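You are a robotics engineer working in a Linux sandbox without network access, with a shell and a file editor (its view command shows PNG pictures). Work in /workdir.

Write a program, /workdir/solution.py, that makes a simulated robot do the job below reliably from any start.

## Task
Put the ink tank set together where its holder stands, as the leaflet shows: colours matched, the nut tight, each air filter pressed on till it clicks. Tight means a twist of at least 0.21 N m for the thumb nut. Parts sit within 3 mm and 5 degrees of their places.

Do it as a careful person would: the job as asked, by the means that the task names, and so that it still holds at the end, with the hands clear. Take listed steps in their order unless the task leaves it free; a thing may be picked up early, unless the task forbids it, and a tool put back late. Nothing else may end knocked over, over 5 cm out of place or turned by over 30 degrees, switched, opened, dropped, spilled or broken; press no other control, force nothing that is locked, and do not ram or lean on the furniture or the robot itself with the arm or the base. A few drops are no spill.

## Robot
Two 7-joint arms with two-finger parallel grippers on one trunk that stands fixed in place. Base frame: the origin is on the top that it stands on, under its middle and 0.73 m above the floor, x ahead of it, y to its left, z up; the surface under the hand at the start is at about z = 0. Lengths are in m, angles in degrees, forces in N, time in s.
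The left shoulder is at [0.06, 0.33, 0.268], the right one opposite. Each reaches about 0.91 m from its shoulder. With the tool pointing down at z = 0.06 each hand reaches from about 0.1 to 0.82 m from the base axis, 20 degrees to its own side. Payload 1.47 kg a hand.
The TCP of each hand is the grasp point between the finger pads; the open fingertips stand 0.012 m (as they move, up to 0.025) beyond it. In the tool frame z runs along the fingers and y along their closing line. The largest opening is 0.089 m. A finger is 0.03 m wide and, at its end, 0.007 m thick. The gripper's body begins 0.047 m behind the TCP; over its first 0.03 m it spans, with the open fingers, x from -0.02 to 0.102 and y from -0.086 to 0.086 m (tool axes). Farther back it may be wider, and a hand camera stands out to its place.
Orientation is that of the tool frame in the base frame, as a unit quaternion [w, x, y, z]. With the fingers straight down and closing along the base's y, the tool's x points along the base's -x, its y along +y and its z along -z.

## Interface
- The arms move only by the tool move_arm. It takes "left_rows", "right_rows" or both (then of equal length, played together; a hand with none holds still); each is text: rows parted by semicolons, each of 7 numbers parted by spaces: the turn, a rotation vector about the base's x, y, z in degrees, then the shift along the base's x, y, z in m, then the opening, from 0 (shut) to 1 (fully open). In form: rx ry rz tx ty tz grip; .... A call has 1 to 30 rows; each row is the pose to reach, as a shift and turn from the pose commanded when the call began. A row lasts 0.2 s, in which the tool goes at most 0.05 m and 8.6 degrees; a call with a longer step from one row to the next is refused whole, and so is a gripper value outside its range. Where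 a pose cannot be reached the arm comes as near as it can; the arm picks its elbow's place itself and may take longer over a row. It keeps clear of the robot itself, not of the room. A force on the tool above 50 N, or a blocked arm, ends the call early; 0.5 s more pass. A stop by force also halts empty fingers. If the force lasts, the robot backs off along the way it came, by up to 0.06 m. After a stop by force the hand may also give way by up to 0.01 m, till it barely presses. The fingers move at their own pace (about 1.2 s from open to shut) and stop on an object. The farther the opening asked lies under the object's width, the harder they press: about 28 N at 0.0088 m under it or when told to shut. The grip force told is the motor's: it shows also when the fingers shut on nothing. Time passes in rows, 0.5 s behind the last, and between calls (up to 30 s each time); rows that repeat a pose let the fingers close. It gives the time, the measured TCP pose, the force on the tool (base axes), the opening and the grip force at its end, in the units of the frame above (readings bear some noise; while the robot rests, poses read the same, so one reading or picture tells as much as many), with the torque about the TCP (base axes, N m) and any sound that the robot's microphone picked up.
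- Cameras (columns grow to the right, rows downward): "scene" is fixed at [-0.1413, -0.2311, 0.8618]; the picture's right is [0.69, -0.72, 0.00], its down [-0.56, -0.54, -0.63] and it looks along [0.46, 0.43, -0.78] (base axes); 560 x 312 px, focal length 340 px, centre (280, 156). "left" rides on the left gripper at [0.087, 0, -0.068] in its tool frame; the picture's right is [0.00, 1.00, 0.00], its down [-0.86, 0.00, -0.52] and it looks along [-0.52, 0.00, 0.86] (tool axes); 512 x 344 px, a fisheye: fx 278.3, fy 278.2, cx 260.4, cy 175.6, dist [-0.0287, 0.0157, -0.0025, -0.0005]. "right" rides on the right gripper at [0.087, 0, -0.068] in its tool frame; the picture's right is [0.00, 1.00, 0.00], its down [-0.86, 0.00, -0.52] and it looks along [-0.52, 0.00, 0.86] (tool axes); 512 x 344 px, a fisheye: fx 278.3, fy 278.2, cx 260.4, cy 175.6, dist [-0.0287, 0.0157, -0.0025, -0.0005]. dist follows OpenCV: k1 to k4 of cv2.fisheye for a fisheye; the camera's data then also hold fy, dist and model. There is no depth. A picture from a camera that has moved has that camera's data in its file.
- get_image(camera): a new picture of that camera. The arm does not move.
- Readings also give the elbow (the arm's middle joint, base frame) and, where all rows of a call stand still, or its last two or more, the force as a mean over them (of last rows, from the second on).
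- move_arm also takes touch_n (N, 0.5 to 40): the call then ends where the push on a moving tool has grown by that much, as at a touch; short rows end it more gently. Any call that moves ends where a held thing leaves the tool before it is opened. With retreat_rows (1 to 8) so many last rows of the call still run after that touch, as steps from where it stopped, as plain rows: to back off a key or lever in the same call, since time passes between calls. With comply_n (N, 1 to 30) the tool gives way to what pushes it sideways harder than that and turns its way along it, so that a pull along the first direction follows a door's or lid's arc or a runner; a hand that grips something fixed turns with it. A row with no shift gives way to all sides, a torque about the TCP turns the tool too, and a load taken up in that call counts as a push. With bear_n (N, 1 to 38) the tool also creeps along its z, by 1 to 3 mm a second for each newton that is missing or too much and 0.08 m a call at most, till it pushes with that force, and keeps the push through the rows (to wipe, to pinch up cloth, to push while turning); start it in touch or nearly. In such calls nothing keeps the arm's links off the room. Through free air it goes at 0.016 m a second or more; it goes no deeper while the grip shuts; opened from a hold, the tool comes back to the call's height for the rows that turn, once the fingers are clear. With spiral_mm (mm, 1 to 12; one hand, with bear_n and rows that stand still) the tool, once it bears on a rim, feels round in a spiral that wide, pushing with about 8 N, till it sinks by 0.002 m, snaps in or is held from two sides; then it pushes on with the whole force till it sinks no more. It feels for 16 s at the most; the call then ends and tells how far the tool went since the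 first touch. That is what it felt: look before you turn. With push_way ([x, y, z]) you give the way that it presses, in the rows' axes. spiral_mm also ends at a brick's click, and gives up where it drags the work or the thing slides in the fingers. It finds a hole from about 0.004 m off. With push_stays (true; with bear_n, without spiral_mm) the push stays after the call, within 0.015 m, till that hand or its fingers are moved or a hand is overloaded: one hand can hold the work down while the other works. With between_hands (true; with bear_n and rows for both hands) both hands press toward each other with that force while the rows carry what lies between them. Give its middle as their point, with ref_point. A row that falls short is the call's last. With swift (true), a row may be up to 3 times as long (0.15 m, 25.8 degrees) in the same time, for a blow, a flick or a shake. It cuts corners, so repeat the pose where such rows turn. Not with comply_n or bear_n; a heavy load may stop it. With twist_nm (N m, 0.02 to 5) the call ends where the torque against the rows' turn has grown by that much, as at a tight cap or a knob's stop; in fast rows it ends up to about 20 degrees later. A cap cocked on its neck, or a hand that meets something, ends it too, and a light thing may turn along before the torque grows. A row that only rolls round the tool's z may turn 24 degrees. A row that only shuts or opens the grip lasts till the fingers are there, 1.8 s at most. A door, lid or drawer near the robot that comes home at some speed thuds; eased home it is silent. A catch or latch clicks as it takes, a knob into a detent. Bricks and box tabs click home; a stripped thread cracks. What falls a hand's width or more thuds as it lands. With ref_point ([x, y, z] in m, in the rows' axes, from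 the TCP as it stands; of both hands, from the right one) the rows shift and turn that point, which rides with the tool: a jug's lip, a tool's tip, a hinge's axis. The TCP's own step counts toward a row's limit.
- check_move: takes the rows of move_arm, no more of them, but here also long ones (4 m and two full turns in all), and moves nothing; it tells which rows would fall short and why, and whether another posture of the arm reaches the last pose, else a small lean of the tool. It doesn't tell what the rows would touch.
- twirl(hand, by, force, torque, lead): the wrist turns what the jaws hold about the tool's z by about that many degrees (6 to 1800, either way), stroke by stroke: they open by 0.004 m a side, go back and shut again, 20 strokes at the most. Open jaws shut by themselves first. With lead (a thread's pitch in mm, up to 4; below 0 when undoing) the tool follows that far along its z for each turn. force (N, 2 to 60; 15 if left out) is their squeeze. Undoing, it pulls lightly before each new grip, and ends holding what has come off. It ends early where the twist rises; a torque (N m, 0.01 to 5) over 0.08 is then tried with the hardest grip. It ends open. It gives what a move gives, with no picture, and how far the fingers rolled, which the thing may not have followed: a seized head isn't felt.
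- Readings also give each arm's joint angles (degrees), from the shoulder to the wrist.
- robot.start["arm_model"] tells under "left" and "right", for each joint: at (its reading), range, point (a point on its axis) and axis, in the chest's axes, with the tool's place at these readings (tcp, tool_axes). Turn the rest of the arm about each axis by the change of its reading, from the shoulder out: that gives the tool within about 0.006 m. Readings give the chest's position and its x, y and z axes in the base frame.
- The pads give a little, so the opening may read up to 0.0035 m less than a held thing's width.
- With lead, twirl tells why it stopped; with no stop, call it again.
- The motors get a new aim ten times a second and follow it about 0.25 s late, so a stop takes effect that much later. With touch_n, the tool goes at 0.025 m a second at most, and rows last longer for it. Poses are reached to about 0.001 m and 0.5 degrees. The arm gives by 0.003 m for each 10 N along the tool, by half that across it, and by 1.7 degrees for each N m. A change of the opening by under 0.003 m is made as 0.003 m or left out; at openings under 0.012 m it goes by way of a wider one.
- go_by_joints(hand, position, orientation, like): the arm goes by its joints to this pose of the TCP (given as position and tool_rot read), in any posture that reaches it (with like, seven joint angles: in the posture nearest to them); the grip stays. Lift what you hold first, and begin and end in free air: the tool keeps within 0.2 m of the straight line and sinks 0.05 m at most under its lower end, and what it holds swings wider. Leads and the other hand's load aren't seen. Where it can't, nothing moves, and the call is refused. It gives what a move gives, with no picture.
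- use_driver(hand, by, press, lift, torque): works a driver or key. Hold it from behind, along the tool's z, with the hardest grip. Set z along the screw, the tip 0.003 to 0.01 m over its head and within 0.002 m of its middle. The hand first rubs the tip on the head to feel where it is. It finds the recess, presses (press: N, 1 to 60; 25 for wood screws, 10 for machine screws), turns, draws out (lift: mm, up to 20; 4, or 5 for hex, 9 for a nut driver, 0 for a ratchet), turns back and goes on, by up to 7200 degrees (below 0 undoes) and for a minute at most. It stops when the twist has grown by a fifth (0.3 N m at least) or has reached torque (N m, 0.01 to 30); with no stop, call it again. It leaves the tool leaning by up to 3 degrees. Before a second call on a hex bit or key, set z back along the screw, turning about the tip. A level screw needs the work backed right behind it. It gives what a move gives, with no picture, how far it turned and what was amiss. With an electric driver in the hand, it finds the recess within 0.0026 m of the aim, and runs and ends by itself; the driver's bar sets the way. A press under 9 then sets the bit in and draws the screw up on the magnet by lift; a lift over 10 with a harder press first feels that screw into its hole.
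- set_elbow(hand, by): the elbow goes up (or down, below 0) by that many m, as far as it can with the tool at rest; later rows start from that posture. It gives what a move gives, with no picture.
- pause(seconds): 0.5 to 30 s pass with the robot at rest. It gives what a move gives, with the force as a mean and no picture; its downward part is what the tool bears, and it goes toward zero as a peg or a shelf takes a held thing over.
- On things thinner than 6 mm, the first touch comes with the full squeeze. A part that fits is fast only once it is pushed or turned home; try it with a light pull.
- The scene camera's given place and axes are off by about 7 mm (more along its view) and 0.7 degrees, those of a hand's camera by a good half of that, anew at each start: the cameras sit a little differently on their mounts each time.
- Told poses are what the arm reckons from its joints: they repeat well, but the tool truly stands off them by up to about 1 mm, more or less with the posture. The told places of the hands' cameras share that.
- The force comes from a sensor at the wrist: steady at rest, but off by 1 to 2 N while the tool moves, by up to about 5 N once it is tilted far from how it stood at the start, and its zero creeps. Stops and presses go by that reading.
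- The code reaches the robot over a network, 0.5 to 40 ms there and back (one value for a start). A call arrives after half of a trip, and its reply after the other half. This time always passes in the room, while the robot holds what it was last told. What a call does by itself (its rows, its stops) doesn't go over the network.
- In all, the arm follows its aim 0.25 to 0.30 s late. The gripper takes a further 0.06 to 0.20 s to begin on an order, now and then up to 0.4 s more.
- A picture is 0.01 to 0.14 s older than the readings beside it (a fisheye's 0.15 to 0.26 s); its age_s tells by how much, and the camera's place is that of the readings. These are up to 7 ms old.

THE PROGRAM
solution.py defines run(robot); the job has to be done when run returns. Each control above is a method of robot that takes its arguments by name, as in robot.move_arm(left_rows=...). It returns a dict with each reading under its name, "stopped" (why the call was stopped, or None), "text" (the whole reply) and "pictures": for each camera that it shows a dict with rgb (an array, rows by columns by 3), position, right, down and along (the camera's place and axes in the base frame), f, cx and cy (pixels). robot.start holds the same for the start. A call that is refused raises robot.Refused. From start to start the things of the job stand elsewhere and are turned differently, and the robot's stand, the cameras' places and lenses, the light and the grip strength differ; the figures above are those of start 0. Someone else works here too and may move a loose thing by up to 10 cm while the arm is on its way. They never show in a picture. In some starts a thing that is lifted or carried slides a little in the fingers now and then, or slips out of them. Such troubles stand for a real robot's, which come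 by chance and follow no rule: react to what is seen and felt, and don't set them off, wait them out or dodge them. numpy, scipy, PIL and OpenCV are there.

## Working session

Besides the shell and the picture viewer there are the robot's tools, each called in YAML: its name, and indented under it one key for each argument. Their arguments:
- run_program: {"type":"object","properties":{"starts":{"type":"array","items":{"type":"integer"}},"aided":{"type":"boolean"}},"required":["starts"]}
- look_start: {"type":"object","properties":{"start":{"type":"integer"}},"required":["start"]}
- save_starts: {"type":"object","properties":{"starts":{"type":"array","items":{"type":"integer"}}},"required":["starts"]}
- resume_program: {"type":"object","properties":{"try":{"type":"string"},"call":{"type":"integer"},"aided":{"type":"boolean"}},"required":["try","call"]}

Start 0 reads:
clock: 0.0
left_position: [0.4224, 0.3359, 0.2778]
left_tool_rot: [0.0, -0.002, 1.0, 0.0]
left_ft_force: [0.0, 0.0, 0.0]
left_wrist_torque: [0.0, 0.0, 0.0]
left_opening: 0.0888
left_grip_force: 0.0
left_joint angles: [61.5, -37.9, -48.8, 129.1, -28.0, 79.4, -154.8]
left_elbow: [0.0219, 0.483, 0.5199]
right_position: [0.5248, 0.0071, 0.2768]
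right_tool_rot: [0.0, 0.0, 1.0, 0.0]
right_ft_force: [0.0, 0.0, 0.0]
right_wrist_torque: [0.0, 0.0, 0.0]
right_opening: 0.0888
right_grip_force: 0.1
right_joint angles: [18.5, 20.6, 21.9, 83.7, -7.8, 77.1, -139.2]
right_elbow: [0.195, -0.2641, 0.5248]
chest position: [-0.0, 0.0001, 0.2679]
chest axes: [[1.0, 0.0, 0.0], [0.0, 1.0, 0.0], [0.0, 0.0, 1.0]]
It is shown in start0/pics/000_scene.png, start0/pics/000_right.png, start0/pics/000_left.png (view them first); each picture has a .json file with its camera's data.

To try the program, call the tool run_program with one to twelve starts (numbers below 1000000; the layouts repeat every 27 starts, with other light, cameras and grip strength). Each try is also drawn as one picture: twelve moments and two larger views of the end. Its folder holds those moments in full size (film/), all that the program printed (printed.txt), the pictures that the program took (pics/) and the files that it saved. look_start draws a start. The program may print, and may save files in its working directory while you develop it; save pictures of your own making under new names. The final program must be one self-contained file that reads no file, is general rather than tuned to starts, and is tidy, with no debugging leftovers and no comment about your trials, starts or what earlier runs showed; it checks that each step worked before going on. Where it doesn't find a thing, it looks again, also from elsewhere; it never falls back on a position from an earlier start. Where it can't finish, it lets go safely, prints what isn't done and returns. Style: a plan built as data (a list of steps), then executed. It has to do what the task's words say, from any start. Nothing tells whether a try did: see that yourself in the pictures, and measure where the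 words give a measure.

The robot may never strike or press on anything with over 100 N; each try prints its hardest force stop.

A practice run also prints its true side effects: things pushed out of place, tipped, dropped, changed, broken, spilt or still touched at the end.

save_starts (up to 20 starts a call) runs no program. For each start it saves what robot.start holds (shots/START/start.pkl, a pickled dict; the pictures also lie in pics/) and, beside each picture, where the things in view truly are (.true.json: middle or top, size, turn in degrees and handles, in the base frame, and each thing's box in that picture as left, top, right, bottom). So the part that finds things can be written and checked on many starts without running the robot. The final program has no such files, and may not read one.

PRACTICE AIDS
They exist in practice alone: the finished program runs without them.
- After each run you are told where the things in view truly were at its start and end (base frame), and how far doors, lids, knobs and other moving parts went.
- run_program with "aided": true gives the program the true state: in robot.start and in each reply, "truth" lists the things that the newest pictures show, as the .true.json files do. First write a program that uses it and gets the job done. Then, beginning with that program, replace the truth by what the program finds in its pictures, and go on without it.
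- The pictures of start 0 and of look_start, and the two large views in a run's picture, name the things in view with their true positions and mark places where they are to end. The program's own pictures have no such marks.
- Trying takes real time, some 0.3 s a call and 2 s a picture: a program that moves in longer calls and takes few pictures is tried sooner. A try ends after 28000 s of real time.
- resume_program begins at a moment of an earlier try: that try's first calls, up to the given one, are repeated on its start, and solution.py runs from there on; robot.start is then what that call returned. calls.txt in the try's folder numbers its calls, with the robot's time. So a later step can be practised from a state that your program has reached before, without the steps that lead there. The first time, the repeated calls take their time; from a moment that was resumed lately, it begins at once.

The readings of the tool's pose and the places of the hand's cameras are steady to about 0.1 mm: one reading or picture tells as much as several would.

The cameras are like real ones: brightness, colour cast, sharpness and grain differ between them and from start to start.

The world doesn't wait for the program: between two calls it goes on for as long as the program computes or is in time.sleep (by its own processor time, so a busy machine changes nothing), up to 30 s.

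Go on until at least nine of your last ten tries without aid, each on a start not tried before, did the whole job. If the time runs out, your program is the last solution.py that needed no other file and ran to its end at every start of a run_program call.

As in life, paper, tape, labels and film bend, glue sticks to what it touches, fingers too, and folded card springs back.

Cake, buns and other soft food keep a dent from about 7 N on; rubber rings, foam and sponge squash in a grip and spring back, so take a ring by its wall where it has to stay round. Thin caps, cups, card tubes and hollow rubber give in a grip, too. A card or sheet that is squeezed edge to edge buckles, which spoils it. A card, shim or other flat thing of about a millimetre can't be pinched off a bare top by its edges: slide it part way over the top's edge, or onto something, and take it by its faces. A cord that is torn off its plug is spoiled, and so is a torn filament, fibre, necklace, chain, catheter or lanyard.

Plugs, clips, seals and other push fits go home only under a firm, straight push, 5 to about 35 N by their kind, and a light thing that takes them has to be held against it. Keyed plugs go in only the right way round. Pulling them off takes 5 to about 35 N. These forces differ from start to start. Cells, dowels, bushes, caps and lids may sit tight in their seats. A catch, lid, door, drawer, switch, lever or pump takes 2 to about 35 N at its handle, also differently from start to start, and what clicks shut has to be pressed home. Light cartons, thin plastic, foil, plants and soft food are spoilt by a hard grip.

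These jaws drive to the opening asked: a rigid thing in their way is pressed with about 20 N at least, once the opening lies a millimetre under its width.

```bash
cd /workdir; ls -laR . | head -50; cat start0/pics/*.json
```

```text
.:
total 16
drwxr-xr-x  4 agent agent 4096 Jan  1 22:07 .
drwxr-xr-x 22 root  root  4096 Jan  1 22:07 ..
drwxr-xr-x  2 agent agent 4096 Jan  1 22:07 pics
drwxr-xr-x  3 agent agent 4096 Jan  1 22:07 start0

./pics:
total 8
drwxr-xr-x 2 agent agent 4096 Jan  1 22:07 .
drwxr-xr-x 4 agent agent 4096 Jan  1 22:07 ..

./start0:
total 12
drwxr-xr-x 3 agent agent 4096 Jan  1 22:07 .
drwxr-xr-x 4 agent agent 4096 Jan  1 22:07 ..
drwxr-xr-x 2 agent agent 4096 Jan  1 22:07 pics

./start0/pics:
total 788
drwxr-xr-x 2 agent agent   4096 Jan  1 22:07 .
drwxr-xr-x 3 agent agent   4096 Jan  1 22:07 ..
-rw-r--r-- 1 agent agent    271 Jan  1  1970 000_left.json
-rw-r--r-- 1 agent agent 248836 Jan  1  1970 000_left.png
-rw-r--r-- 1 agent agent    273 Jan  1  1970 000_right.json
-rw-r--r-- 1 agent agent 233242 Jan  1  1970 000_right.png
-rw-r--r-- 1 agent agent    200 Jan  1  1970 000_scene.json
-rw-r--r-- 1 agent agent 301536 Jan  1  1970 000_scene.png
{"position": [0.3346, 0.3358, 0.3458], "right": [-0.0016, 1.0, 0.0004], "down": [0.856, 0.0012, 0.5171], "along": [0.5171, 0.0012, -0.856], "f": 278.3, "cx": 260.4, "cy": 175.6, "fy": 278.2, "dist": [-0.0287, 0.0157, -0.0025, -0.0005], "model": "fisheye", "age_s": 0.238}{"position": [0.4388, 0.0067, 0.3445], "right": [0.0003, 1.0, 0.0015], "down": [0.8554, -0.0011, 0.5178], "along": [0.5178, 0.0012, -0.8554], "f": 278.3, "cx": 260.4, "cy": 175.6, "fy": 278.2, "dist": [-0.0287, 0.0157, -0.0025, -0.0005], "model": "fisheye", "age_s": 0.223}{"position": [-0.1413, -0.2311, 0.8618], "right": [0.6906, -0.7233, 0.0],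 "down": [-0.5619, -0.5365, -0.6297], "along": [0.4554, 0.4348, -0.7769], "f": 340.1, "cx": 280.0, "cy": 156.0, "age_s": 0.041}
```

View /workdir/start0/pics/000_scene.png

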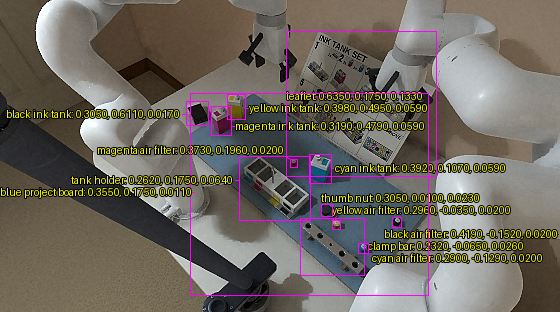

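View /workdir/start0/pics/000_right.png

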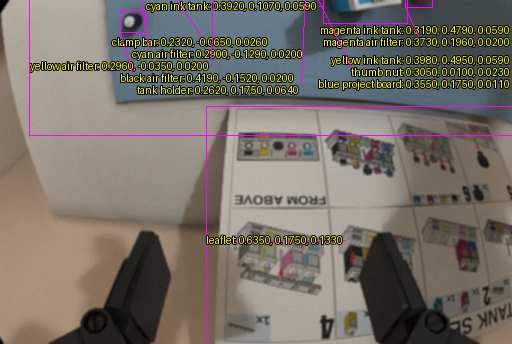

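View /workdir/start0/pics/000_left.png

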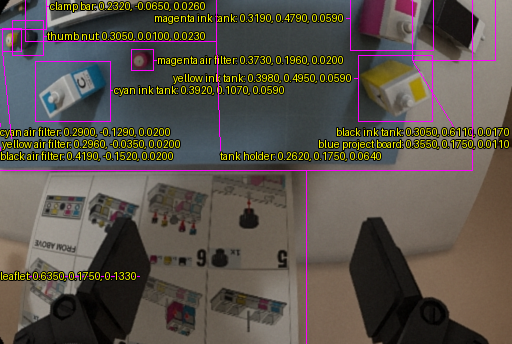

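save_starts:
  starts: [0,1,2,3,4,5,6,7,8,9,10,11,12,13]

```text
shots/0: start.pkl, pics/000_scene.true.json, pics/000_right.true.json, pics/000_left.true.json
shots/1: start.pkl, pics/000_scene.true.json, pics/000_right.true.json, pics/000_left.true.json
shots/2: start.pkl, pics/000_scene.true.json, pics/000_right.true.json, pics/000_left.true.json
shots/3: start.pkl, pics/000_scene.true.json, pics/000_right.true.json, pics/000_left.true.json
shots/4: start.pkl, pics/000_scene.true.json, pics/000_right.true.json, pics/000_left.true.json
shots/5: start.pkl, pics/000_scene.true.json, pics/000_right.true.json, pics/000_left.true.json
shots/6: start.pkl, pics/000_scene.true.json, pics/000_right.true.json, pics/000_left.true.json
shots/7: start.pkl, pics/000_scene.true.json, pics/000_right.true.json, pics/000_left.true.json
shots/8: start.pkl, pics/000_scene.true.json, pics/000_right.true.json, pics/000_left.true.json
shots/9: start.pkl, pics/000_scene.true.json, pics/000_right.true.json, pics/000_left.true.json
shots/10: start.pkl, pics/000_scene.true.json, pics/000_right.true.json, pics/000_left.true.json
shots/11: start.pkl, pics/000_scene.true.json, pics/000_right.true.json, pics/000_left.true.json
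shots/12: start.pkl, pics/000_scene.true.json, pics/000_right.true.json, pics/000_left.true.json
shots/13: start.pkl, pics/000_scene.true.json, pics/000_right.true.json, pics/000_left.true.json
```

```bash
cd /workdir; nproc; free -g; python3 -c "import sys,cv2,numpy,scipy;print(sys.version,cv2.__version__,numpy.__version__,scipy.__version__)"; pip list 2>/dev/null | head -50
```

```text
2
               total        used        free      shared  buff/cache   available
Mem:               3           0           3           0           0           3
Swap:              0           0           0
3.13.15 (main, Aug  5 2026, 12:25:43) [GCC 15.3.0] 4.12.0 2.3.5 1.16.1
```

```bash
cd /workdir; ls -R shots/0; cat shots/0/pics/000_scene.true.json; echo; python3 -c "
import pickle
d=pickle.load(open('shots/0/start.pkl','rb'))
for k,v in d.items():
    if k=='pictures':
        for c,p in v.items(): print(c,{a:(b if a!='rgb' else b.shape) for a,b in p.items()})
    else: print(k,repr(v))
"; ls $(python3 -c "import numpy,os;print(os.path.dirname(os.path.dirname(numpy.__file__)))")
```

```text
shots/0:
pics
start.pkl

shots/0/pics:
000_left.json
000_left.png
000_left.true.json
000_right.json
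000_right.png
000_right.true.json
000_scene.json
000_scene.png
000_scene.true.json
{"time_s": 0.0, "things": [{"name": "cyan ink tank", "centre": [0.392, 0.107, 0.059], "size": [0.034, 0.05, 0.1], "yaw": -162.0, "tilt": 0, "foot_top_z": [0.009, 0.109], "box": [309, 154, 331, 183]}, {"name": "magenta ink tank", "centre": [0.319, 0.479, 0.059], "size": [0.034, 0.05, 0.1], "yaw": 83.0, "tilt": 0, "foot_top_z": [0.009, 0.109], "box": [211, 106, 231, 135]}, {"name": "yellow ink tank", "centre": [0.398, 0.495, 0.059], "size": [0.034, 0.05, 0.1], "yaw": 32.0, "tilt": 0, "foot_top_z": [0.009, 0.109], "box": [227, 94, 245, 119]}, {"name": "black ink tank", "centre": [0.305, 0.611, 0.017], "size": [0.034, 0.05, 0.1], "yaw": 105.0, "tilt": 90, "foot_top_z": [0.0, 0.034], "box": [186, 101, 208, 125]}, {"name": "clamp bar", "centre": [0.232, -0.065, 0.026], "size": [0.194, 0.028, 0.01], "yaw": -90.0, "tilt": 0, "foot_top_z": [0.021, 0.031], "box": [300, 218, 364, 275]}, {"name": "cyan air filter", "centre": [0.29, -0.129, 0.02], "size": [0.021, 0.021, 0.021], "yaw": 146.0, "tilt": 0, "foot_top_z": [0.009, 0.03], "box": [358, 243, 368, 253]}, {"name": "magenta air filter", "centre": [0.373, 0.196, 0.02], "size": [0.021, 0.021, 0.021], "yaw": -94.0, "tilt": 0, "foot_top_z": [0.009, 0.03], "box": [290, 159, 297, 167]}, {"name": "yellow air filter", "centre": [0.296, -0.035, 0.02], "size": [0.021, 0.021, 0.021], "yaw": -148.0, "tilt": 0, "foot_top_z": [0.009, 0.03], "box": [332, 220, 340, 229]}, {"name": "black air filter", "centre": [0.419, -0.152, 0.02], "size": [0.021, 0.021, 0.021], "yaw": 17.0, "tilt": 0, "foot_top_z": [0.009, 0.03], "box": [392, 217, 401, 227]}, {"name": "thumb nut", "centre": [0.305, 0.01, 0.023], "size": [0.03, 0.03, 0.028], "yaw": -180.0, "tilt": 0, "foot_top_z":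 [0.009, 0.037], "box": [321, 204, 332, 216]}, {"name": "leaflet", "centre": [0.635, 0.175, 0.133], "size": [0.42, 0.193, 0.265], "yaw": -90.0, "tilt": 0, "foot_top_z": [0.0, 0.265], "box": [286, 31, 436, 176]}, {"name": "blue project board", "centre": [0.355, 0.175, 0.011], "size": [0.74, 0.34, 0.021], "yaw": -90.0, "tilt": 0, "foot_top_z": [0.0, 0.021], "box": [190, 93, 428, 295]}, {"name": "tank holder", "centre": [0.262, 0.175, 0.064], "size": [0.212, 0.088, 0.11], "yaw": -90.0, "tilt": 0, "foot_top_z": [0.009, 0.12], "box": [239, 156, 310, 220]}]}
stopped None
text 'clock: 0.0\nleft_position: [0.4224, 0.3359, 0.2778]\nleft_tool_rot: [0.0, -0.002, 1.0, 0.0]\nleft_ft_force: [0.0, 0.0, 0.0]\nleft_wrist_torque: [0.0, 0.0, 0.0]\nleft_opening: 0.0888\nleft_grip_force: 0.0\nleft_joint angles: [61.5, -37.9, -48.8, 129.1, -28.0, 79.4, -154.8]\nleft_elbow: [0.0219, 0.483, 0.5199]\nright_position: [0.5248, 0.0071, 0.2768]\nright_tool_rot: [0.0, 0.0, 1.0, 0.0]\nright_ft_force: [0.0, 0.0, 0.0]\nright_wrist_torque: [0.0, 0.0, 0.0]\nright_opening: 0.0888\nright_grip_force: 0.1\nright_joint angles: [18.5, 20.6, 21.9, 83.7, -7.8, 77.1, -139.2]\nright_elbow: [0.195, -0.2641, 0.5248]\nchest position: [-0.0, 0.0001, 0.2679]\nchest axes: [[1.0, 0.0, 0.0], [0.0, 1.0, 0.0], [0.0, 0.0, 1.0]]'
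clock 0.0
left_position [0.4224, 0.3359, 0.2778]
left_tool_rot [0.0, -0.002, 1.0, 0.0]
left_ft_force [0.0, 0.0, 0.0]
left_wrist_torque [0.0, 0.0, 0.0]
left_opening 0.0888
left_grip_force 0.0
left_joint angles [61.5, -37.9, -48.8, 129.1, -28.0, 79.4, -154.8]
left_elbow [0.0219, 0.483, 0.5199]
right_position [0.5248, 0.0071, 0.2768]
right_tool_rot [0.0, 0.0, 1.0, 0.0]
right_ft_force [0.0, 0.0, 0.0]
right_wrist_torque [0.0, 0.0, 0.0]
right_opening 0.0888
right_grip_force 0.1
right_joint angles [18.5, 20.6, 21.9, 83.7, -7.8, 77.1, -139.2]
right_elbow [0.195, -0.2641, 0.5248]
chest position [-0.0, 0.0001, 0.2679]
chest axes [[1.0, 0.0, 0.0], [0.0, 1.0, 0.0], [0.0, 0.0, 1.0]]
scene {'position': array([-0.1413, -0.2311,  0.8618]), 'right': array([ 0.6906, -0.7233,  0.    ]), 'down': array([-0.5619, -0.5365, -0.6297]), 'along': array([ 0.4554,  0.4348, -0.7769]), 'f': 340.1, 'cx': 280.0, 'cy': 156.0, 'age_s': 0.041, 'rgb': (312, 560, 3)}
right {'position': array([0.4388, 0.0067, 0.3445]), 'right': array([3.0e-04, 1.0e+00, 1.5e-03]), 'down': array([ 0.8554, -0.0011,  0.5178]), 'along': array([ 0.5178,  0.0012, -0.8554]), 'f': 278.3, 'cx': 260.4, 'cy': 175.6, 'fy': 278.2, 'dist': array([-0.0287,  0.0157, -0.0025, -0.0005]), 'model': 'fisheye', 'age_s': 0.223, 'rgb': (344, 512, 3)}
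left {'position': array([0.3346, 0.3358, 0.3458]), 'right': array([-1.6e-03,  1.0e+00,  4.0e-04]), 'down': array([0.856 , 0.0012, 0.5171]), 'along': array([ 0.5171,  0.0012, -0.856 ]), 'f': 278.3, 'cx': 260.4, 'cy': 175.6, 'fy': 278.2, 'dist': array([-0.0287,  0.0157, -0.0025, -0.0005]), 'model': 'fisheye', 'age_s': 0.238, 'rgb': (344, 512, 3)}
arm_model {'left': {'at': [61.49, -37.92, -48.81, 129.14, -28.02, 79.39, -154.79], 'range': [[-175.0, 175.0], [-116.0, 118.0], [-175.0, 175.0], [-3.0, 181.0], [-175.0, 175.0], [-95.0, 178.0], [-175.0, 175.0]], 'point': [[0.06, 0.33, 0.0], [0.06, 0.33, 0.0], [-0.0259, 0.4882, 0.2312], [0.0218, 0.4831, 0.2524], [0.3536, 0.3682, 0.2566], [0.3536, 0.3682, 0.2566], [0.4224, 0.336, 0.1596]], 'axis': [[0.0, 0.0, -1.0], [0.8787, 0.4773, 0.0], [0.2933, -0.5401, -0.7889], [0.2954, 0.836, -0.4625], [-0.8904, 0.4164, 0.184], [0.4235, 0.9059, -0.0009], [0.0003, 0.0008, 1.0]], 'slides': [False, False, False, False, False, False, False], 'tcp': [0.4224, 0.3358, 0.0098], 'tool_axes': [[-1.0, -0.0028, 0.0003], [-0.0028, 1.0, -0.0008], [-0.0003, -0.0008, -1.0]]}, 'right': {'at': [18.48, 20.61, 21.91, 83.74, -7.77, 77.1, -139.18], 'range': [[-175.0, 175.0], [-116.0, 118.0], [-175.0, 175.0], [-3.0, 181.0], [-175.0, 175.0], [-95.0, 178.0], [-175.0, 175.0]], 'point': [[0.06, -0.33, 0.0], [0.06, -0.33, 0.0], [0.1578, -0.2973, 0.2743], [0.1949, -0.2643, 0.2571], [0.4672, -0.0426, 0.2558], [0.4672, -0.0426, 0.2558], [0.5248, 0.0071, 0.1588]], 'axis': [[0.0, 0.0, 1.0], [-0.3169, 0.9484, 0.0], [0.3339, 0.1116, 0.936], [-0.6254, 0.7692, 0.1314], [0.7375, 0.6376, -0.2226], [-0.6541, 0.7564, -0.0005], [0.0007, 0.0, -1.0]], 'slides': [False, False, False, False, False, False, False], 'tcp': [0.5249, 0.0071, 0.009], 'tool_axes': [[-1.0, -0.0005, -0.0007], [-0.0005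, 1.0, 0.0], [0.0007, 0.0, -1.0]]}}
OpenGL
PIL
__pycache__
absl
absl_py-2.2.2.dist-info
etils
etils-1.12.0.dist-info
fsspec
fsspec-2024.12.0.dist-info
glfw
glfw-2.10.0.dist-info
importlib_resources
importlib_resources-6.4.4.dist-info
mujoco
mujoco-3.10.0.dist-info
mujoco.libs
numpy
numpy-2.3.5.dist-info
numpy.libs
pillow-12.3.0.dist-info
pillow.libs
pyopengl-3.1.10.dist-info
scipy
scipy-1.16.1.dist-info
scipy.libs
typing_extensions-4.15.0.dist-info
typing_extensions.py
zipp
zipp-3.21.0.dist-info
```

save_starts:
  starts: [14,15,16,17,18,19,20,21,22,23,24,25,26]

```text
shots/14: start.pkl, pics/000_scene.true.json, pics/000_right.true.json, pics/000_left.true.json
shots/15: start.pkl, pics/000_scene.true.json, pics/000_right.true.json, pics/000_left.true.json
shots/16: start.pkl, pics/000_scene.true.json, pics/000_right.true.json, pics/000_left.true.json
shots/17: start.pkl, pics/000_scene.true.json, pics/000_right.true.json, pics/000_left.true.json
shots/18: start.pkl, pics/000_scene.true.json, pics/000_right.true.json, pics/000_left.true.json
shots/19: start.pkl, pics/000_scene.true.json, pics/000_right.true.json, pics/000_left.true.json
shots/20: start.pkl, pics/000_scene.true.json, pics/000_right.true.json, pics/000_left.true.json
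shots/21: start.pkl, pics/000_scene.true.json, pics/000_right.true.json, pics/000_left.true.json
shots/22: start.pkl, pics/000_scene.true.json, pics/000_right.true.json, pics/000_left.true.json
shots/23: start.pkl, pics/000_scene.true.json, pics/000_right.true.json, pics/000_left.true.json
shots/24: start.pkl, pics/000_scene.true.json, pics/000_right.true.json, pics/000_left.true.json
shots/25: start.pkl, pics/000_scene.true.json, pics/000_right.true.json, pics/000_left.true.json
shots/26: start.pkl, pics/000_scene.true.json, pics/000_right.true.json, pics/000_left.true.json
```

```bash
cd /workdir; python3 -c "
import json,pickle
for s in range(27):
    d=json.load(open(f'shots/{s}/pics/000_scene.true.json'))
    st=pickle.load(open(f'shots/{s}/start.pkl','rb'))
    print('---',s,st['left_position'],st['right_position'],st['scene']['position'],st['scene']['along'],st['scene']['f'], st['left']['f'],st['right']['f'])
    print('  '+' | '.join(f\"{t['name'].replace(' ink tank','T').replace(' air filter','F').replace('blue project ','')} {t['centre'][0]:.3f},{t['centre'][1]:.3f},{t['centre'][2]:.3f} y{t['yaw']:.0f} t{t['tilt']}\" for t in d['things']))
"
python3 -c "
from PIL import Image
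import pickle
for k in range(3):
    W=Image.new('RGB',(560*3,312*3))
    for i in range(9):
        st=pickle.load(open(f'/workdir/shots/{k*9+i}/start.pkl','rb'))
        W.paste(Image.fromarray(st['scene']['rgb']),(560*(i%3),312*(i//3)))
    W.save(f'/tmp/m{k}.png')
"
```

```text
Traceback (most recent call last):
  File "<string>", line 6, in <module>
    print('---',s,st['left_position'],st['right_position'],st['scene']['position'],st['scene']['along'],st['scene']['f'], st['left']['f'],st['right']['f'])
                                                           ~~^^^^^^^^^
KeyError: 'scene'
Traceback (most recent call last):
  File "<string>", line 8, in <module>
    W.paste(Image.fromarray(st['scene']['rgb']),(560*(i%3),312*(i//3)))
                            ~~^^^^^^^^^
KeyError: 'scene'
```

View /tmp/m0.png

```text
The path /tmp/m0.png does not exist. Please provide a valid path.
```

```bash
cd /workdir; python3 -c "
import json,pickle
for s in range(27):
    d=json.load(open(f'shots/{s}/pics/000_scene.true.json'))
    st=pickle.load(open(f'shots/{s}/start.pkl','rb'));P=st['pictures']
    print('---',s,st['left_position'],st['right_position'],P['scene']['position'],P['scene']['along'],P['scene']['f'], P['left']['f'],P['right']['f'])
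    print('  '+' | '.join(f\"{t['name'].replace(' ink tank','T').replace(' air filter','F').replace('blue project ','')} {t['centre'][0]:.3f},{t['centre'][1]:.3f},{t['centre'][2]:.3f} y{t['yaw']:.0f} t{t['tilt']}\" for t in d['things']))
"
python3 -c "
from PIL import Image
import pickle
for k in range(3):
    W=Image.new('RGB',(560*3,312*3))
    for i in range(9):
        st=pickle.load(open(f'/workdir/shots/{k*9+i}/start.pkl','rb'))
        W.paste(Image.fromarray(st['pictures']['scene']['rgb']),(560*(i%3),312*(i//3)))
    W.save(f'/tmp/m{k}.png')
"
```

```text
--- 0 [0.4224, 0.3359, 0.2778] [0.5248, 0.0071, 0.2768] [-0.1413 -0.2311  0.8618] [ 0.4554  0.4348 -0.7769] 340.1 278.3 278.3
  cyanT 0.392,0.107,0.059 y-162 t0 | magentaT 0.319,0.479,0.059 y83 t0 | yellowT 0.398,0.495,0.059 y32 t0 | blackT 0.305,0.611,0.017 y105 t90 | clamp bar 0.232,-0.065,0.026 y-90 t0 | cyanF 0.290,-0.129,0.020 y146 t0 | magentaF 0.373,0.196,0.020 y-94 t0 | yellowF 0.296,-0.035,0.020 y-148 t0 | blackF 0.419,-0.152,0.020 y17 t0 | thumb nut 0.305,0.010,0.023 y-180 t0 | leaflet 0.635,0.175,0.133 y-90 t0 | board 0.355,0.175,0.011 y-90 t0 | tank holder 0.262,0.175,0.064 y-90 t0
--- 1 [0.2321, 0.6918, 0.2709] [0.4625, 0.0008, 0.3592] [-0.1452 -0.2442  0.8513] [ 0.4778  0.4192 -0.772 ] 356.9 278.3 278.3
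  cyanT 0.434,0.225,0.059 y-65 t0 | magentaT 0.154,0.391,0.050 y65 t0 | yellowT 0.334,0.515,0.059 y-132 t0 | blackT 0.224,0.512,0.059 y111 t0 | clamp bar 0.232,-0.065,0.026 y-90 t0 | cyanF 0.288,-0.149,0.020 y77 t0 | magentaF 0.375,0.113,0.020 y145 t0 | yellowF 0.113,0.151,0.011 y-117 t0 | blackF 0.356,-0.176,0.020 y69 t0 | thumb nut 0.305,-0.096,0.023 y176 t0 | leaflet 0.640,0.194,0.133 y-91 t0 | board 0.355,0.175,0.011 y-90 t0 | tank holder 0.262,0.175,0.064 y-90 t0
--- 2 [0.4094, 0.4931, 0.2577] [0.4629, 0.0062, 0.3654] [-0.2265 -0.3117  0.6973] [ 0.5673  0.5128 -0.6444] 372.2 278.3 278.3
  cyanT 0.465,0.312,0.059 y-137 t0 | magentaT 0.225,0.404,0.059 y-31 t0 | yellowT 0.451,0.540,0.059 y169 t0 | blackT 0.137,0.408,0.050 y131 t0 | clamp bar 0.232,-0.065,0.026 y-90 t0 | cyanF 0.170,-0.109,0.011 y-111 t0 | magentaF 0.448,0.107,0.020 y114 t0 | yellowF 0.130,0.053,0.011 y101 t0 | blackF 0.446,-0.072,0.020 y-151 t0 | thumb nut 0.170,-0.008,0.014 y50 t0 | leaflet 0.643,0.152,0.133 y-90 t0 | board 0.355,0.175,0.011 y-90 t0 | tank holder 0.262,0.175,0.064 y-90 t0
--- 3 [0.4405, 0.4048, 0.2786] [0.4601, -0.0495, 0.3431] [0.029  0.0932 0.9783] [ 0.243   0.0531 -0.9686] 321.8 278.3 278.3
  cyanT 0.424,0.219,0.059 y-98 t0 | magentaT 0.265,0.497,0.059 y1 t0 | yellowT 0.393,0.457,0.059 y34 t0 | blackT 0.222,0.378,0.059 y-78 t0 | clamp bar 0.232,-0.065,0.026 y-90 t0 | cyanF 0.290,-0.148,0.020 y-27 t0 | magentaF 0.381,-0.034,0.020 y79 t0 | yellowF 0.142,-0.023,0.011 y-156 t0 | blackF 0.436,-0.067,0.020 y0 t0 | thumb nut 0.281,-0.079,0.023 y51 t0 | leaflet 0.635,0.175,0.133 y-90 t0 | board 0.355,0.175,0.011 y-90 t0 | tank holder 0.262,0.175,0.064 y-90 t0
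--- 4 [0.4167, 0.4787, 0.3605] [0.388, -0.0542, 0.3342] [-0.0261 -0.0312  0.9715] [ 0.3384  0.1821 -0.9232] 291.9 278.3 278.3
  cyanT 0.352,0.307,0.059 y-110 t0 | magentaT 0.254,0.487,0.059 y-93 t0 | yellowT 0.429,0.415,0.059 y-137 t0 | blackT 0.324,0.449,0.059 y-69 t0 | clamp bar 0.232,-0.065,0.026 y-90 t0 | cyanF 0.289,-0.209,0.010 y3 t90 | magentaF 0.412,0.051,0.020 y125 t0 | yellowF 0.310,-0.090,0.020 y-33 t0 | blackF 0.454,-0.079,0.020 y146 t0 | thumb nut 0.147,0.023,0.014 y137 t0 | board 0.355,0.175,0.011 y-90 t0 | tank holder 0.262,0.175,0.064 y-90 t0 | leaflet 0.642,0.175,0.133 y-89 t0
--- 5 [0.4105, 0.438, 0.3154] [0.4629, 0.0099, 0.3385] [ 0.0899 -0.0559  1.0273] [ 0.1585  0.231  -0.9599] 322.6 278.3 278.3
  cyanT 0.448,0.348,0.059 y106 t0 | magentaT 0.191,0.542,0.059 y-179 t0 | yellowT 0.347,0.408,0.059 y-77 t0 | blackT 0.154,0.461,0.050 y68 t0 | clamp bar 0.232,-0.065,0.026 y-90 t0 | cyanF 0.282,-0.142,0.020 y-14 t0 | magentaF 0.386,0.060,0.020 y129 t0 | yellowF 0.295,-0.027,0.020 y-168 t0 | blackF 0.341,-0.217,0.010 y172 t90 | thumb nut 0.127,0.171,0.014 y57 t0 | leaflet 0.635,0.175,0.133 y-90 t0 | board 0.355,0.175,0.011 y-90 t0 | tank holder 0.262,0.175,0.064 y-90 t0
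--- 6 [0.4188, 0.3233, 0.2715] [0.3894, -0.0356, 0.291] [-0.0957 -0.2673  0.8798] [ 0.3889  0.4659 -0.7948] 360.5 278.3 278.3
  cyanT 0.419,0.163,0.059 y0 t0 | magentaT 0.137,0.474,0.050 y-177 t0 | yellowT 0.357,0.438,0.059 y-141 t0 | blackT 0.189,0.366,0.059 y18 t0 | clamp bar 0.232,-0.065,0.026 y-90 t0 | cyanF 0.279,-0.255,0.010 y-33 t88 | magentaF 0.406,0.097,0.020 y-28 t0 | yellowF 0.128,0.094,0.011 y121 t0 | blackF 0.363,-0.173,0.020 y147 t0 | thumb nut 0.119,0.154,0.014 y-71 t0 | board 0.355,0.175,0.011 y-90 t0 | tank holder 0.262,0.175,0.064 y-90 t0 | leaflet 0.637,0.160,0.133 y-89 t0
--- 7 [0.4529, 0.4405, 0.319] [0.4607, -0.0478, 0.3418] [-0.3977  0.8898  0.9544] [ 0.5408 -0.5175 -0.6631] 428.6 278.3 278.3
  cyanT 0.354,0.089,0.059 y-177 t0 | magentaT 0.261,0.573,0.050 y-121 t0 | yellowT 0.345,0.425,0.059 y166 t0 | blackT 0.186,0.492,0.059 y-180 t0 | clamp bar 0.232,-0.065,0.026 y-90 t0 | cyanF 0.277,-0.170,0.020 y-144 t0 | magentaF 0.336,0.164,0.020 y-107 t0 | yellowF 0.133,-0.062,0.010 y106 t88 | blackF 0.357,-0.118,0.020 y-101 t0 | thumb nut 0.175,0.013,0.014 y-19 t0 | leaflet 0.642,0.165,0.133 y-90 t0 | board 0.355,0.175,0.011 y-90 t0 | tank holder 0.262,0.175,0.064 y-90 t0
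--- 8 [0.3457, 0.3956, 0.3661] [0.3874, 0.0531, 0.3349] [-0.0997 -0.2838  0.8027] [ 0.4109  0.5217 -0.7476] 330.5 278.3 278.3
  cyanT 0.363,0.340,0.059 y12 t0 | magentaT 0.287,0.507,0.059 y-82 t0 | yellowT 0.399,0.473,0.059 y79 t0 | blackT 0.320,0.423,0.059 y107 t0 | clamp bar 0.232,-0.065,0.026 y-90 t0 | cyanF 0.319,-0.182,0.020 y-95 t0 | magentaF 0.384,0.275,0.020 y67 t0 | yellowF 0.124,-0.008,0.011 y-106 t0 | blackF 0.407,-0.099,0.020 y-115 t0 | thumb nut 0.166,-0.054,0.015 y90 t94 | board 0.355,0.175,0.011 y-90 t0 | tank holder 0.262,0.175,0.064 y-90 t0 | leaflet 0.640,0.174,0.133 y-91 t0
--- 9 [0.4319, 0.4734, 0.2902] [0.4936, -0.0042, 0.3224] [-0.0817 -0.2336  0.8456] [ 0.4143  0.4284 -0.803 ] 331.8 278.3 278.3
  cyanT 0.386,0.230,0.059 y-96 t0 | magentaT 0.204,0.517,0.059 y4 t0 | yellowT 0.357,0.400,0.059 y111 t0 | blackT 0.269,0.475,0.059 y1 t0 | clamp bar 0.232,-0.065,0.026 y-90 t0 | cyanF 0.280,-0.174,0.020 y-40 t0 | magentaF 0.394,0.124,0.020 y-136 t0 | yellowF 0.175,-0.005,0.011 y66 t0 | blackF 0.459,-0.051,0.020 y-162 t0 | thumb nut 0.127,0.108,0.014 y-103 t0 | leaflet 0.635,0.175,0.133 y-90 t0 | board 0.355,0.175,0.011 y-90 t0 | tank holder 0.262,0.175,0.064 y-90 t0
--- 10 [0.3787, 0.2652, 0.3325] [0.4568, -0.0796, 0.2656] [ 0.029  -0.2642  0.8642] [ 0.269   0.5107 -0.8166] 294.0 278.3 278.3
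  cyanT 0.334,0.035,0.059 y83 t0 | magentaT 0.192,0.536,0.059 y-114 t0 | yellowT 0.413,0.513,0.059 y76 t0 | blackT 0.229,0.410,0.059 y-104 t0 | clamp bar 0.232,-0.065,0.026 y-90 t0 | cyanF 0.275,-0.162,0.020 y-173 t0 | magentaF 0.407,0.055,0.020 y-178 t0 | yellowF 0.174,-0.070,0.011 y14 t0 | blackF 0.422,-0.066,0.020 y166 t0 | thumb nut 0.102,0.123,0.014 y7 t0 | tank holder 0.262,0.175,0.064 y-90 t0 | board 0.355,0.175,0.011 y-90 t0 | leaflet 0.635,0.175,0.133 y-90 t0
--- 11 [0.1258, 0.7252, 0.265] [0.3892, -0.0425, 0.2779] [-0.3963 -0.3843  0.3368] [ 0.7402  0.6392 -0.2085] 428.6 278.3 278.3
  cyanT 0.413,0.375,0.059 y-29 t0 | magentaT 0.201,0.438,0.059 y-18 t0 | yellowT 0.377,0.496,0.059 y-121 t0 | blackT 0.114,0.563,0.025 y63 t90 | clamp bar 0.232,-0.065,0.026 y-90 t0 | cyanF 0.300,-0.145,0.020 y81 t0 | magentaF 0.388,-0.048,0.020 y146 t0 | yellowF 0.305,-0.055,0.020 y180 t0 | blackF 0.383,-0.168,0.020 y-53 t0 | thumb nut 0.171,0.067,0.014 y-34 t0 | board 0.355,0.175,0.011 y-90 t0 | tank holder 0.262,0.175,0.064 y-90 t0 | leaflet 0.635,0.175,0.133 y-90 t0
--- 12 [0.242, 0.687, 0.3284] [0.5484, -0.0745, 0.2738] [ 0.0547 -0.323   0.8429] [ 0.2516  0.5448 -0.7999] 295.4 278.3 278.3
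  cyanT 0.378,0.160,0.059 y33 t0 | magentaT 0.251,0.522,0.059 y-44 t0 | yellowT 0.397,0.492,0.059 y153 t0 | blackT 0.214,0.376,0.059 y84 t0 | clamp bar 0.232,-0.065,0.026 y-90 t0 | cyanF 0.096,-0.110,0.011 y-95 t0 | magentaF 0.375,0.047,0.020 y132 t0 | yellowF 0.274,-0.065,0.020 y-78 t0 | blackF 0.400,-0.060,0.020 y-47 t0 | thumb nut 0.171,-0.005,0.014 y-140 t0 | leaflet 0.635,0.175,0.133 y-90 t0 | board 0.355,0.175,0.011 y-90 t0
--- 13 [0.3662, 0.3737, 0.3223] [0.3884, -0.0494, 0.2792] [-0.0954 -0.2368  0.8114] [ 0.4095  0.4554 -0.7905] 353.1 278.3 278.3
  cyanT 0.427,0.126,0.059 y59 t0 | magentaT 0.219,0.358,0.059 y179 t0 | yellowT 0.420,0.489,0.059 y-171 t0 | blackT 0.251,0.516,0.059 y-121 t0 | clamp bar 0.232,-0.065,0.026 y-90 t0 | cyanF 0.305,-0.115,0.020 y180 t0 | magentaF 0.341,0.107,0.020 y-135 t0 | yellowF 0.143,-0.036,0.010 y176 t88 | blackF 0.426,-0.053,0.020 y-72 t0 | thumb nut 0.110,0.235,0.014 y82 t180 | board 0.355,0.175,0.011 y-90 t0 | tank holder 0.262,0.175,0.064 y-90 t0 | leaflet 0.643,0.133,0.133 y-90 t0
--- 14 [0.4209, 0.4991, 0.355] [0.4621, 0.0155, 0.3273] [0.1254 0.1176 1.0336] [ 0.1333  0.031  -0.9906] 328.7 278.3 278.3
  cyanT 0.412,0.301,0.059 y-167 t0 | magentaT 0.120,0.462,0.017 y-126 t90 | yellowT 0.361,0.431,0.059 y7 t0 | blackT 0.161,0.369,0.050 y18 t0 | clamp bar 0.232,-0.065,0.026 y-90 t0 | cyanF 0.315,-0.181,0.020 y-147 t0 | magentaF 0.404,0.073,0.020 y25 t0 | yellowF 0.190,0.188,0.020 y157 t0 | blackF 0.416,-0.082,0.020 y127 t0 | thumb nut 0.149,0.034,0.014 y-98 t0 | leaflet 0.635,0.175,0.133 y-90 t0 | board 0.355,0.175,0.011 y-90 t0 | tank holder 0.262,0.175,0.064 y-90 t0
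--- 15 [0.3985, 0.2345, 0.3327] [0.3849, -0.0706, 0.3059] [-0.1212 -0.2488  0.8049] [ 0.4697  0.4629 -0.7517] 330.4 278.3 278.3
  cyanT 0.358,0.115,0.059 y108 t0 | magentaT 0.304,0.518,0.059 y-49 t0 | yellowT 0.448,0.446,0.059 y123 t0 | blackT 0.168,0.428,0.056 y-56 t17 | clamp bar 0.232,-0.065,0.026 y-90 t0 | cyanF 0.305,-0.115,0.020 y180 t0 | magentaF 0.449,-0.046,0.020 y43 t0 | yellowF 0.108,0.108,0.011 y-91 t0 | blackF 0.338,-0.157,0.020 y125 t0 | thumb nut 0.104,0.026,0.014 y-23 t0 | board 0.355,0.175,0.011 y-90 t0 | tank holder 0.262,0.175,0.064 y-90 t0 | leaflet 0.635,0.175,0.133 y-90 t0
--- 16 [0.487, 0.4142, 0.2787] [0.463, -0.0011, 0.3063] [ 0.124  -0.5975  0.4692] [ 0.2587  0.8604 -0.4391] 361.7 278.3 278.3
  cyanT 0.424,0.237,0.059 y39 t0 | magentaT 0.290,0.478,0.059 y-26 t0 | yellowT 0.410,0.435,0.059 y119 t0 | blackT 0.274,0.605,0.017 y132 t90 | clamp bar 0.232,-0.065,0.026 y-90 t0 | cyanF 0.133,-0.143,0.011 y-88 t0 | magentaF 0.355,0.117,0.020 y77 t0 | yellowF 0.170,-0.056,0.011 y-178 t0 | blackF 0.380,-0.120,0.020 y125 t0 | thumb nut 0.062,0.172,0.014 y71 t0 | leaflet 0.635,0.137,0.133 y-90 t0 | board 0.355,0.175,0.011 y-90 t0 | tank holder 0.262,0.175,0.064 y-90 t0
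--- 17 [0.0712, 0.7305, 0.3658] [0.4626, 0.0076, 0.2882] [-0.1429  0.0411  1.4109] [ 0.2891  0.1079 -0.9512] 428.6 278.3 278.3
  cyanT 0.351,0.264,0.059 y0 t0 | magentaT 0.065,0.439,0.025 y99 t90 | yellowT 0.315,0.535,0.059 y10 t0 | blackT 0.256,0.541,0.059 y-167 t0 | clamp bar 0.182,-0.065,0.026 y-90 t0 | cyanF 0.095,-0.122,0.011 y64 t0 | magentaF 0.404,0.212,0.020 y106 t0 | yellowF 0.096,0.194,0.011 y87 t0 | blackF 0.326,-0.150,0.020 y-71 t0 | thumb nut 0.125,0.045,0.014 y157 t0 | leaflet 0.585,0.175,0.133 y-90 t0 | board 0.305,0.175,0.011 y-90 t0 | tank holder 0.212,0.175,0.064 y-90 t0
--- 18 [0.2069, 0.7025, 0.3498] [0.4583, 0.064, 0.2603] [-0.2958  0.8108  0.6839] [ 0.6231 -0.5029 -0.5991] 421.3 278.3 278.3
  cyanT 0.362,0.322,0.059 y-171 t0 | magentaT 0.124,0.470,0.017 y7 t90 | yellowT 0.398,0.473,0.059 y103 t0 | blackT 0.255,0.457,0.059 y-88 t0 | clamp bar 0.232,-0.065,0.026 y-90 t0 | cyanF 0.287,-0.208,0.010 y-1 t90 | magentaF 0.423,0.237,0.020 y-60 t0 | yellowF 0.077,0.027,0.011 y-125 t0 | blackF 0.389,-0.154,0.020 y-97 t0 | thumb nut 0.275,-0.095,0.023 y-174 t0 | leaflet 0.635,0.175,0.133 y-90 t0 | board 0.355,0.175,0.011 y-90 t0 | tank holder 0.262,0.175,0.064 y-90 t0
--- 19 [0.4938, 0.4234, 0.3172] [0.4607, -0.0437, 0.3509] [0.1084 0.8011 0.7607] [ 0.2847 -0.6021 -0.746 ] 343.2 278.3 278.3
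  cyanT 0.341,0.314,0.059 y-3 t0 | magentaT 0.217,0.363,0.059 y4 t0 | yellowT 0.377,0.451,0.059 y74 t0 | blackT 0.203,0.523,0.059 y-42 t0 | clamp bar 0.232,-0.065,0.026 y-90 t0 | cyanF 0.281,-0.217,0.010 y-180 t90 | magentaF 0.450,0.115,0.020 y81 t0 | yellowF 0.290,-0.029,0.020 y-34 t0 | blackF 0.405,-0.112,0.020 y-126 t0 | thumb nut 0.172,0.278,0.014 y-138 t0 | leaflet 0.642,0.221,0.133 y-90 t0 | board 0.355,0.175,0.011 y-90 t0 | tank holder 0.262,0.175,0.064 y-90 t0
--- 20 [0.4321, 0.4917, 0.2982] [0.4615, -0.0222, 0.302] [-0.1397 -0.2333  0.8217] [ 0.4907  0.4141 -0.7666] 337.4 278.3 278.3
  cyanT 0.380,0.368,0.059 y110 t0 | magentaT 0.297,0.459,0.059 y-88 t0 | yellowT 0.394,0.472,0.059 y-17 t0 | blackT 0.190,0.520,0.059 y111 t0 | clamp bar 0.232,-0.065,0.026 y-90 t0 | cyanF 0.174,-0.120,0.011 y15 t0 | magentaF 0.374,0.081,0.020 y76 t0 | yellowF 0.191,0.109,0.020 y-73 t0 | blackF 0.394,-0.162,0.020 y-142 t0 | thumb nut 0.088,0.168,0.014 y-139 t0 | leaflet 0.640,0.174,0.133 y-89 t0 | board 0.355,0.175,0.011 y-90 t0 | tank holder 0.262,0.175,0.064 y-90 t0
--- 21 [0.3935, 0.3586, 0.342] [0.3864, -0.0619, 0.2924] [-0.0065  0.1468  1.0152] [ 0.2704  0.054  -0.9612] 345.8 278.3 278.3
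  cyanT 0.403,0.225,0.059 y-48 t0 | magentaT 0.190,0.417,0.059 y-55 t0 | yellowT 0.429,0.501,0.059 y110 t0 | blackT 0.273,0.488,0.059 y-52 t0 | clamp bar 0.232,-0.065,0.026 y-90 t0 | cyanF 0.296,-0.188,0.020 y-78 t0 | magentaF 0.427,-0.027,0.020 y162 t0 | yellowF 0.273,0.033,0.020 y94 t0 | blackF 0.385,-0.061,0.020 y52 t0 | thumb nut 0.119,-0.087,0.014 y-24 t0 | board 0.355,0.175,0.011 y-90 t0 | tank holder 0.262,0.175,0.064 y-90 t0 | leaflet 0.640,0.183,0.133 y-89 t0
--- 22 [0.4382, 0.359, 0.2946] [0.4622, -0.0216, 0.3152] [0.0248 0.9224 0.6194] [ 0.36   -0.7415 -0.5662] 383.1 278.3 278.3
  cyanT 0.362,0.258,0.059 y-71 t0 | magentaT 0.241,0.538,0.059 y-25 t0 | yellowT 0.408,0.476,0.059 y-109 t0 | blackT 0.151,0.389,0.050 y-145 t0 | clamp bar 0.232,-0.065,0.026 y-90 t0 | cyanF 0.136,-0.154,0.011 y-157 t0 | magentaF 0.326,-0.021,0.020 y-134 t0 | yellowF 0.289,0.042,0.020 y91 t0 | blackF 0.433,-0.081,0.020 y-56 t0 | thumb nut 0.187,0.232,0.023 y103 t0 | leaflet 0.642,0.160,0.133 y-90 t0 | board 0.355,0.175,0.011 y-90 t0 | tank holder 0.262,0.175,0.064 y-90 t0
--- 23 [0.3809, 0.4602, 0.3334] [0.462, 0.0236, 0.3291] [-0.0786 -0.2219  0.9108] [ 0.3861  0.4044 -0.8291] 335.8 278.3 278.3
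  cyanT 0.356,0.311,0.059 y19 t0 | magentaT 0.204,0.471,0.059 y-16 t0 | yellowT 0.398,0.609,0.017 y59 t90 | blackT 0.109,0.432,0.050 y117 t0 | clamp bar 0.232,-0.065,0.026 y-90 t0 | cyanF 0.174,-0.128,0.011 y-94 t0 | magentaF 0.425,0.114,0.020 y-114 t0 | yellowF 0.190,-0.027,0.020 y-41 t0 | blackF 0.419,-0.106,0.020 y80 t0 | thumb nut 0.306,-0.030,0.023 y-144 t0 | leaflet 0.635,0.175,0.133 y-90 t0 | board 0.355,0.175,0.011 y-90 t0 | tank holder 0.262,0.175,0.064 y-90 t0
--- 24 [0.368, 0.2803, 0.3163] [0.3869, -0.0602, 0.3151] [-0.2424 -0.3607  1.1293] [ 0.4303  0.4393 -0.7886] 428.6 278.3 278.3
  cyanT 0.399,0.222,0.059 y16 t0 | magentaT 0.239,0.412,0.059 y-174 t0 | yellowT 0.428,0.463,0.059 y160 t0 | blackT 0.118,0.481,0.017 y-32 t90 | clamp bar 0.232,-0.065,0.026 y-90 t0 | cyanF 0.297,-0.139,0.020 y-4 t0 | magentaF 0.414,-0.024,0.020 y-11 t0 | yellowF 0.174,-0.027,0.011 y75 t0 | blackF 0.347,-0.149,0.020 y-115 t0 | thumb nut 0.127,0.181,0.014 y98 t0 | tank holder 0.262,0.175,0.064 y-90 t0 | board 0.355,0.175,0.011 y-90 t0 | leaflet 0.642,0.199,0.133 y-91 t0
--- 25 [0.3575, 0.294, 0.3278] [0.39, -0.0412, 0.2975] [-0.202  -0.2399  0.7591] [ 0.5627  0.4517 -0.6923] 358.9 278.3 278.3
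  cyanT 0.442,0.286,0.059 y-77 t0 | magentaT 0.281,0.509,0.059 y174 t0 | yellowT 0.387,0.524,0.059 y-147 t0 | blackT 0.204,0.374,0.059 y95 t0 | clamp bar 0.232,-0.065,0.026 y-90 t0 | cyanF 0.286,-0.159,0.020 y79 t0 | magentaF 0.381,0.012,0.020 y81 t0 | yellowF 0.305,-0.055,0.020 y180 t0 | blackF 0.450,-0.053,0.020 y37 t0 | thumb nut 0.133,0.188,0.014 y67 t0 | tank holder 0.262,0.175,0.064 y-90 t0 | board 0.355,0.175,0.011 y-90 t0 | leaflet 0.635,0.175,0.133 y-90 t0
--- 26 [0.3924, 0.3257, 0.3587] [0.4597, -0.0567, 0.2626] [-0.1322 -0.1978  0.8374] [ 0.466   0.3781 -0.8   ] 341.6 278.3 278.3
  cyanT 0.451,0.315,0.059 y-122 t0 | magentaT 0.229,0.388,0.059 y65 t0 | yellowT 0.434,0.419,0.059 y-128 t0 | blackT 0.303,0.542,0.059 y53 t0 | clamp bar 0.232,-0.065,0.026 y-90 t0 | cyanF 0.300,-0.165,0.020 y85 t0 | magentaF 0.387,0.139,0.020 y-52 t0 | yellowF 0.149,0.190,0.011 y-16 t0 | blackF 0.423,-0.128,0.020 y-161 t0 | thumb nut 0.187,0.071,0.023 y178 t0 | leaflet 0.635,0.175,0.133 y-90 t0 | board 0.355,0.175,0.011 y-90 t0 | tank holder 0.262,0.175,0.064 y-90 t0
```

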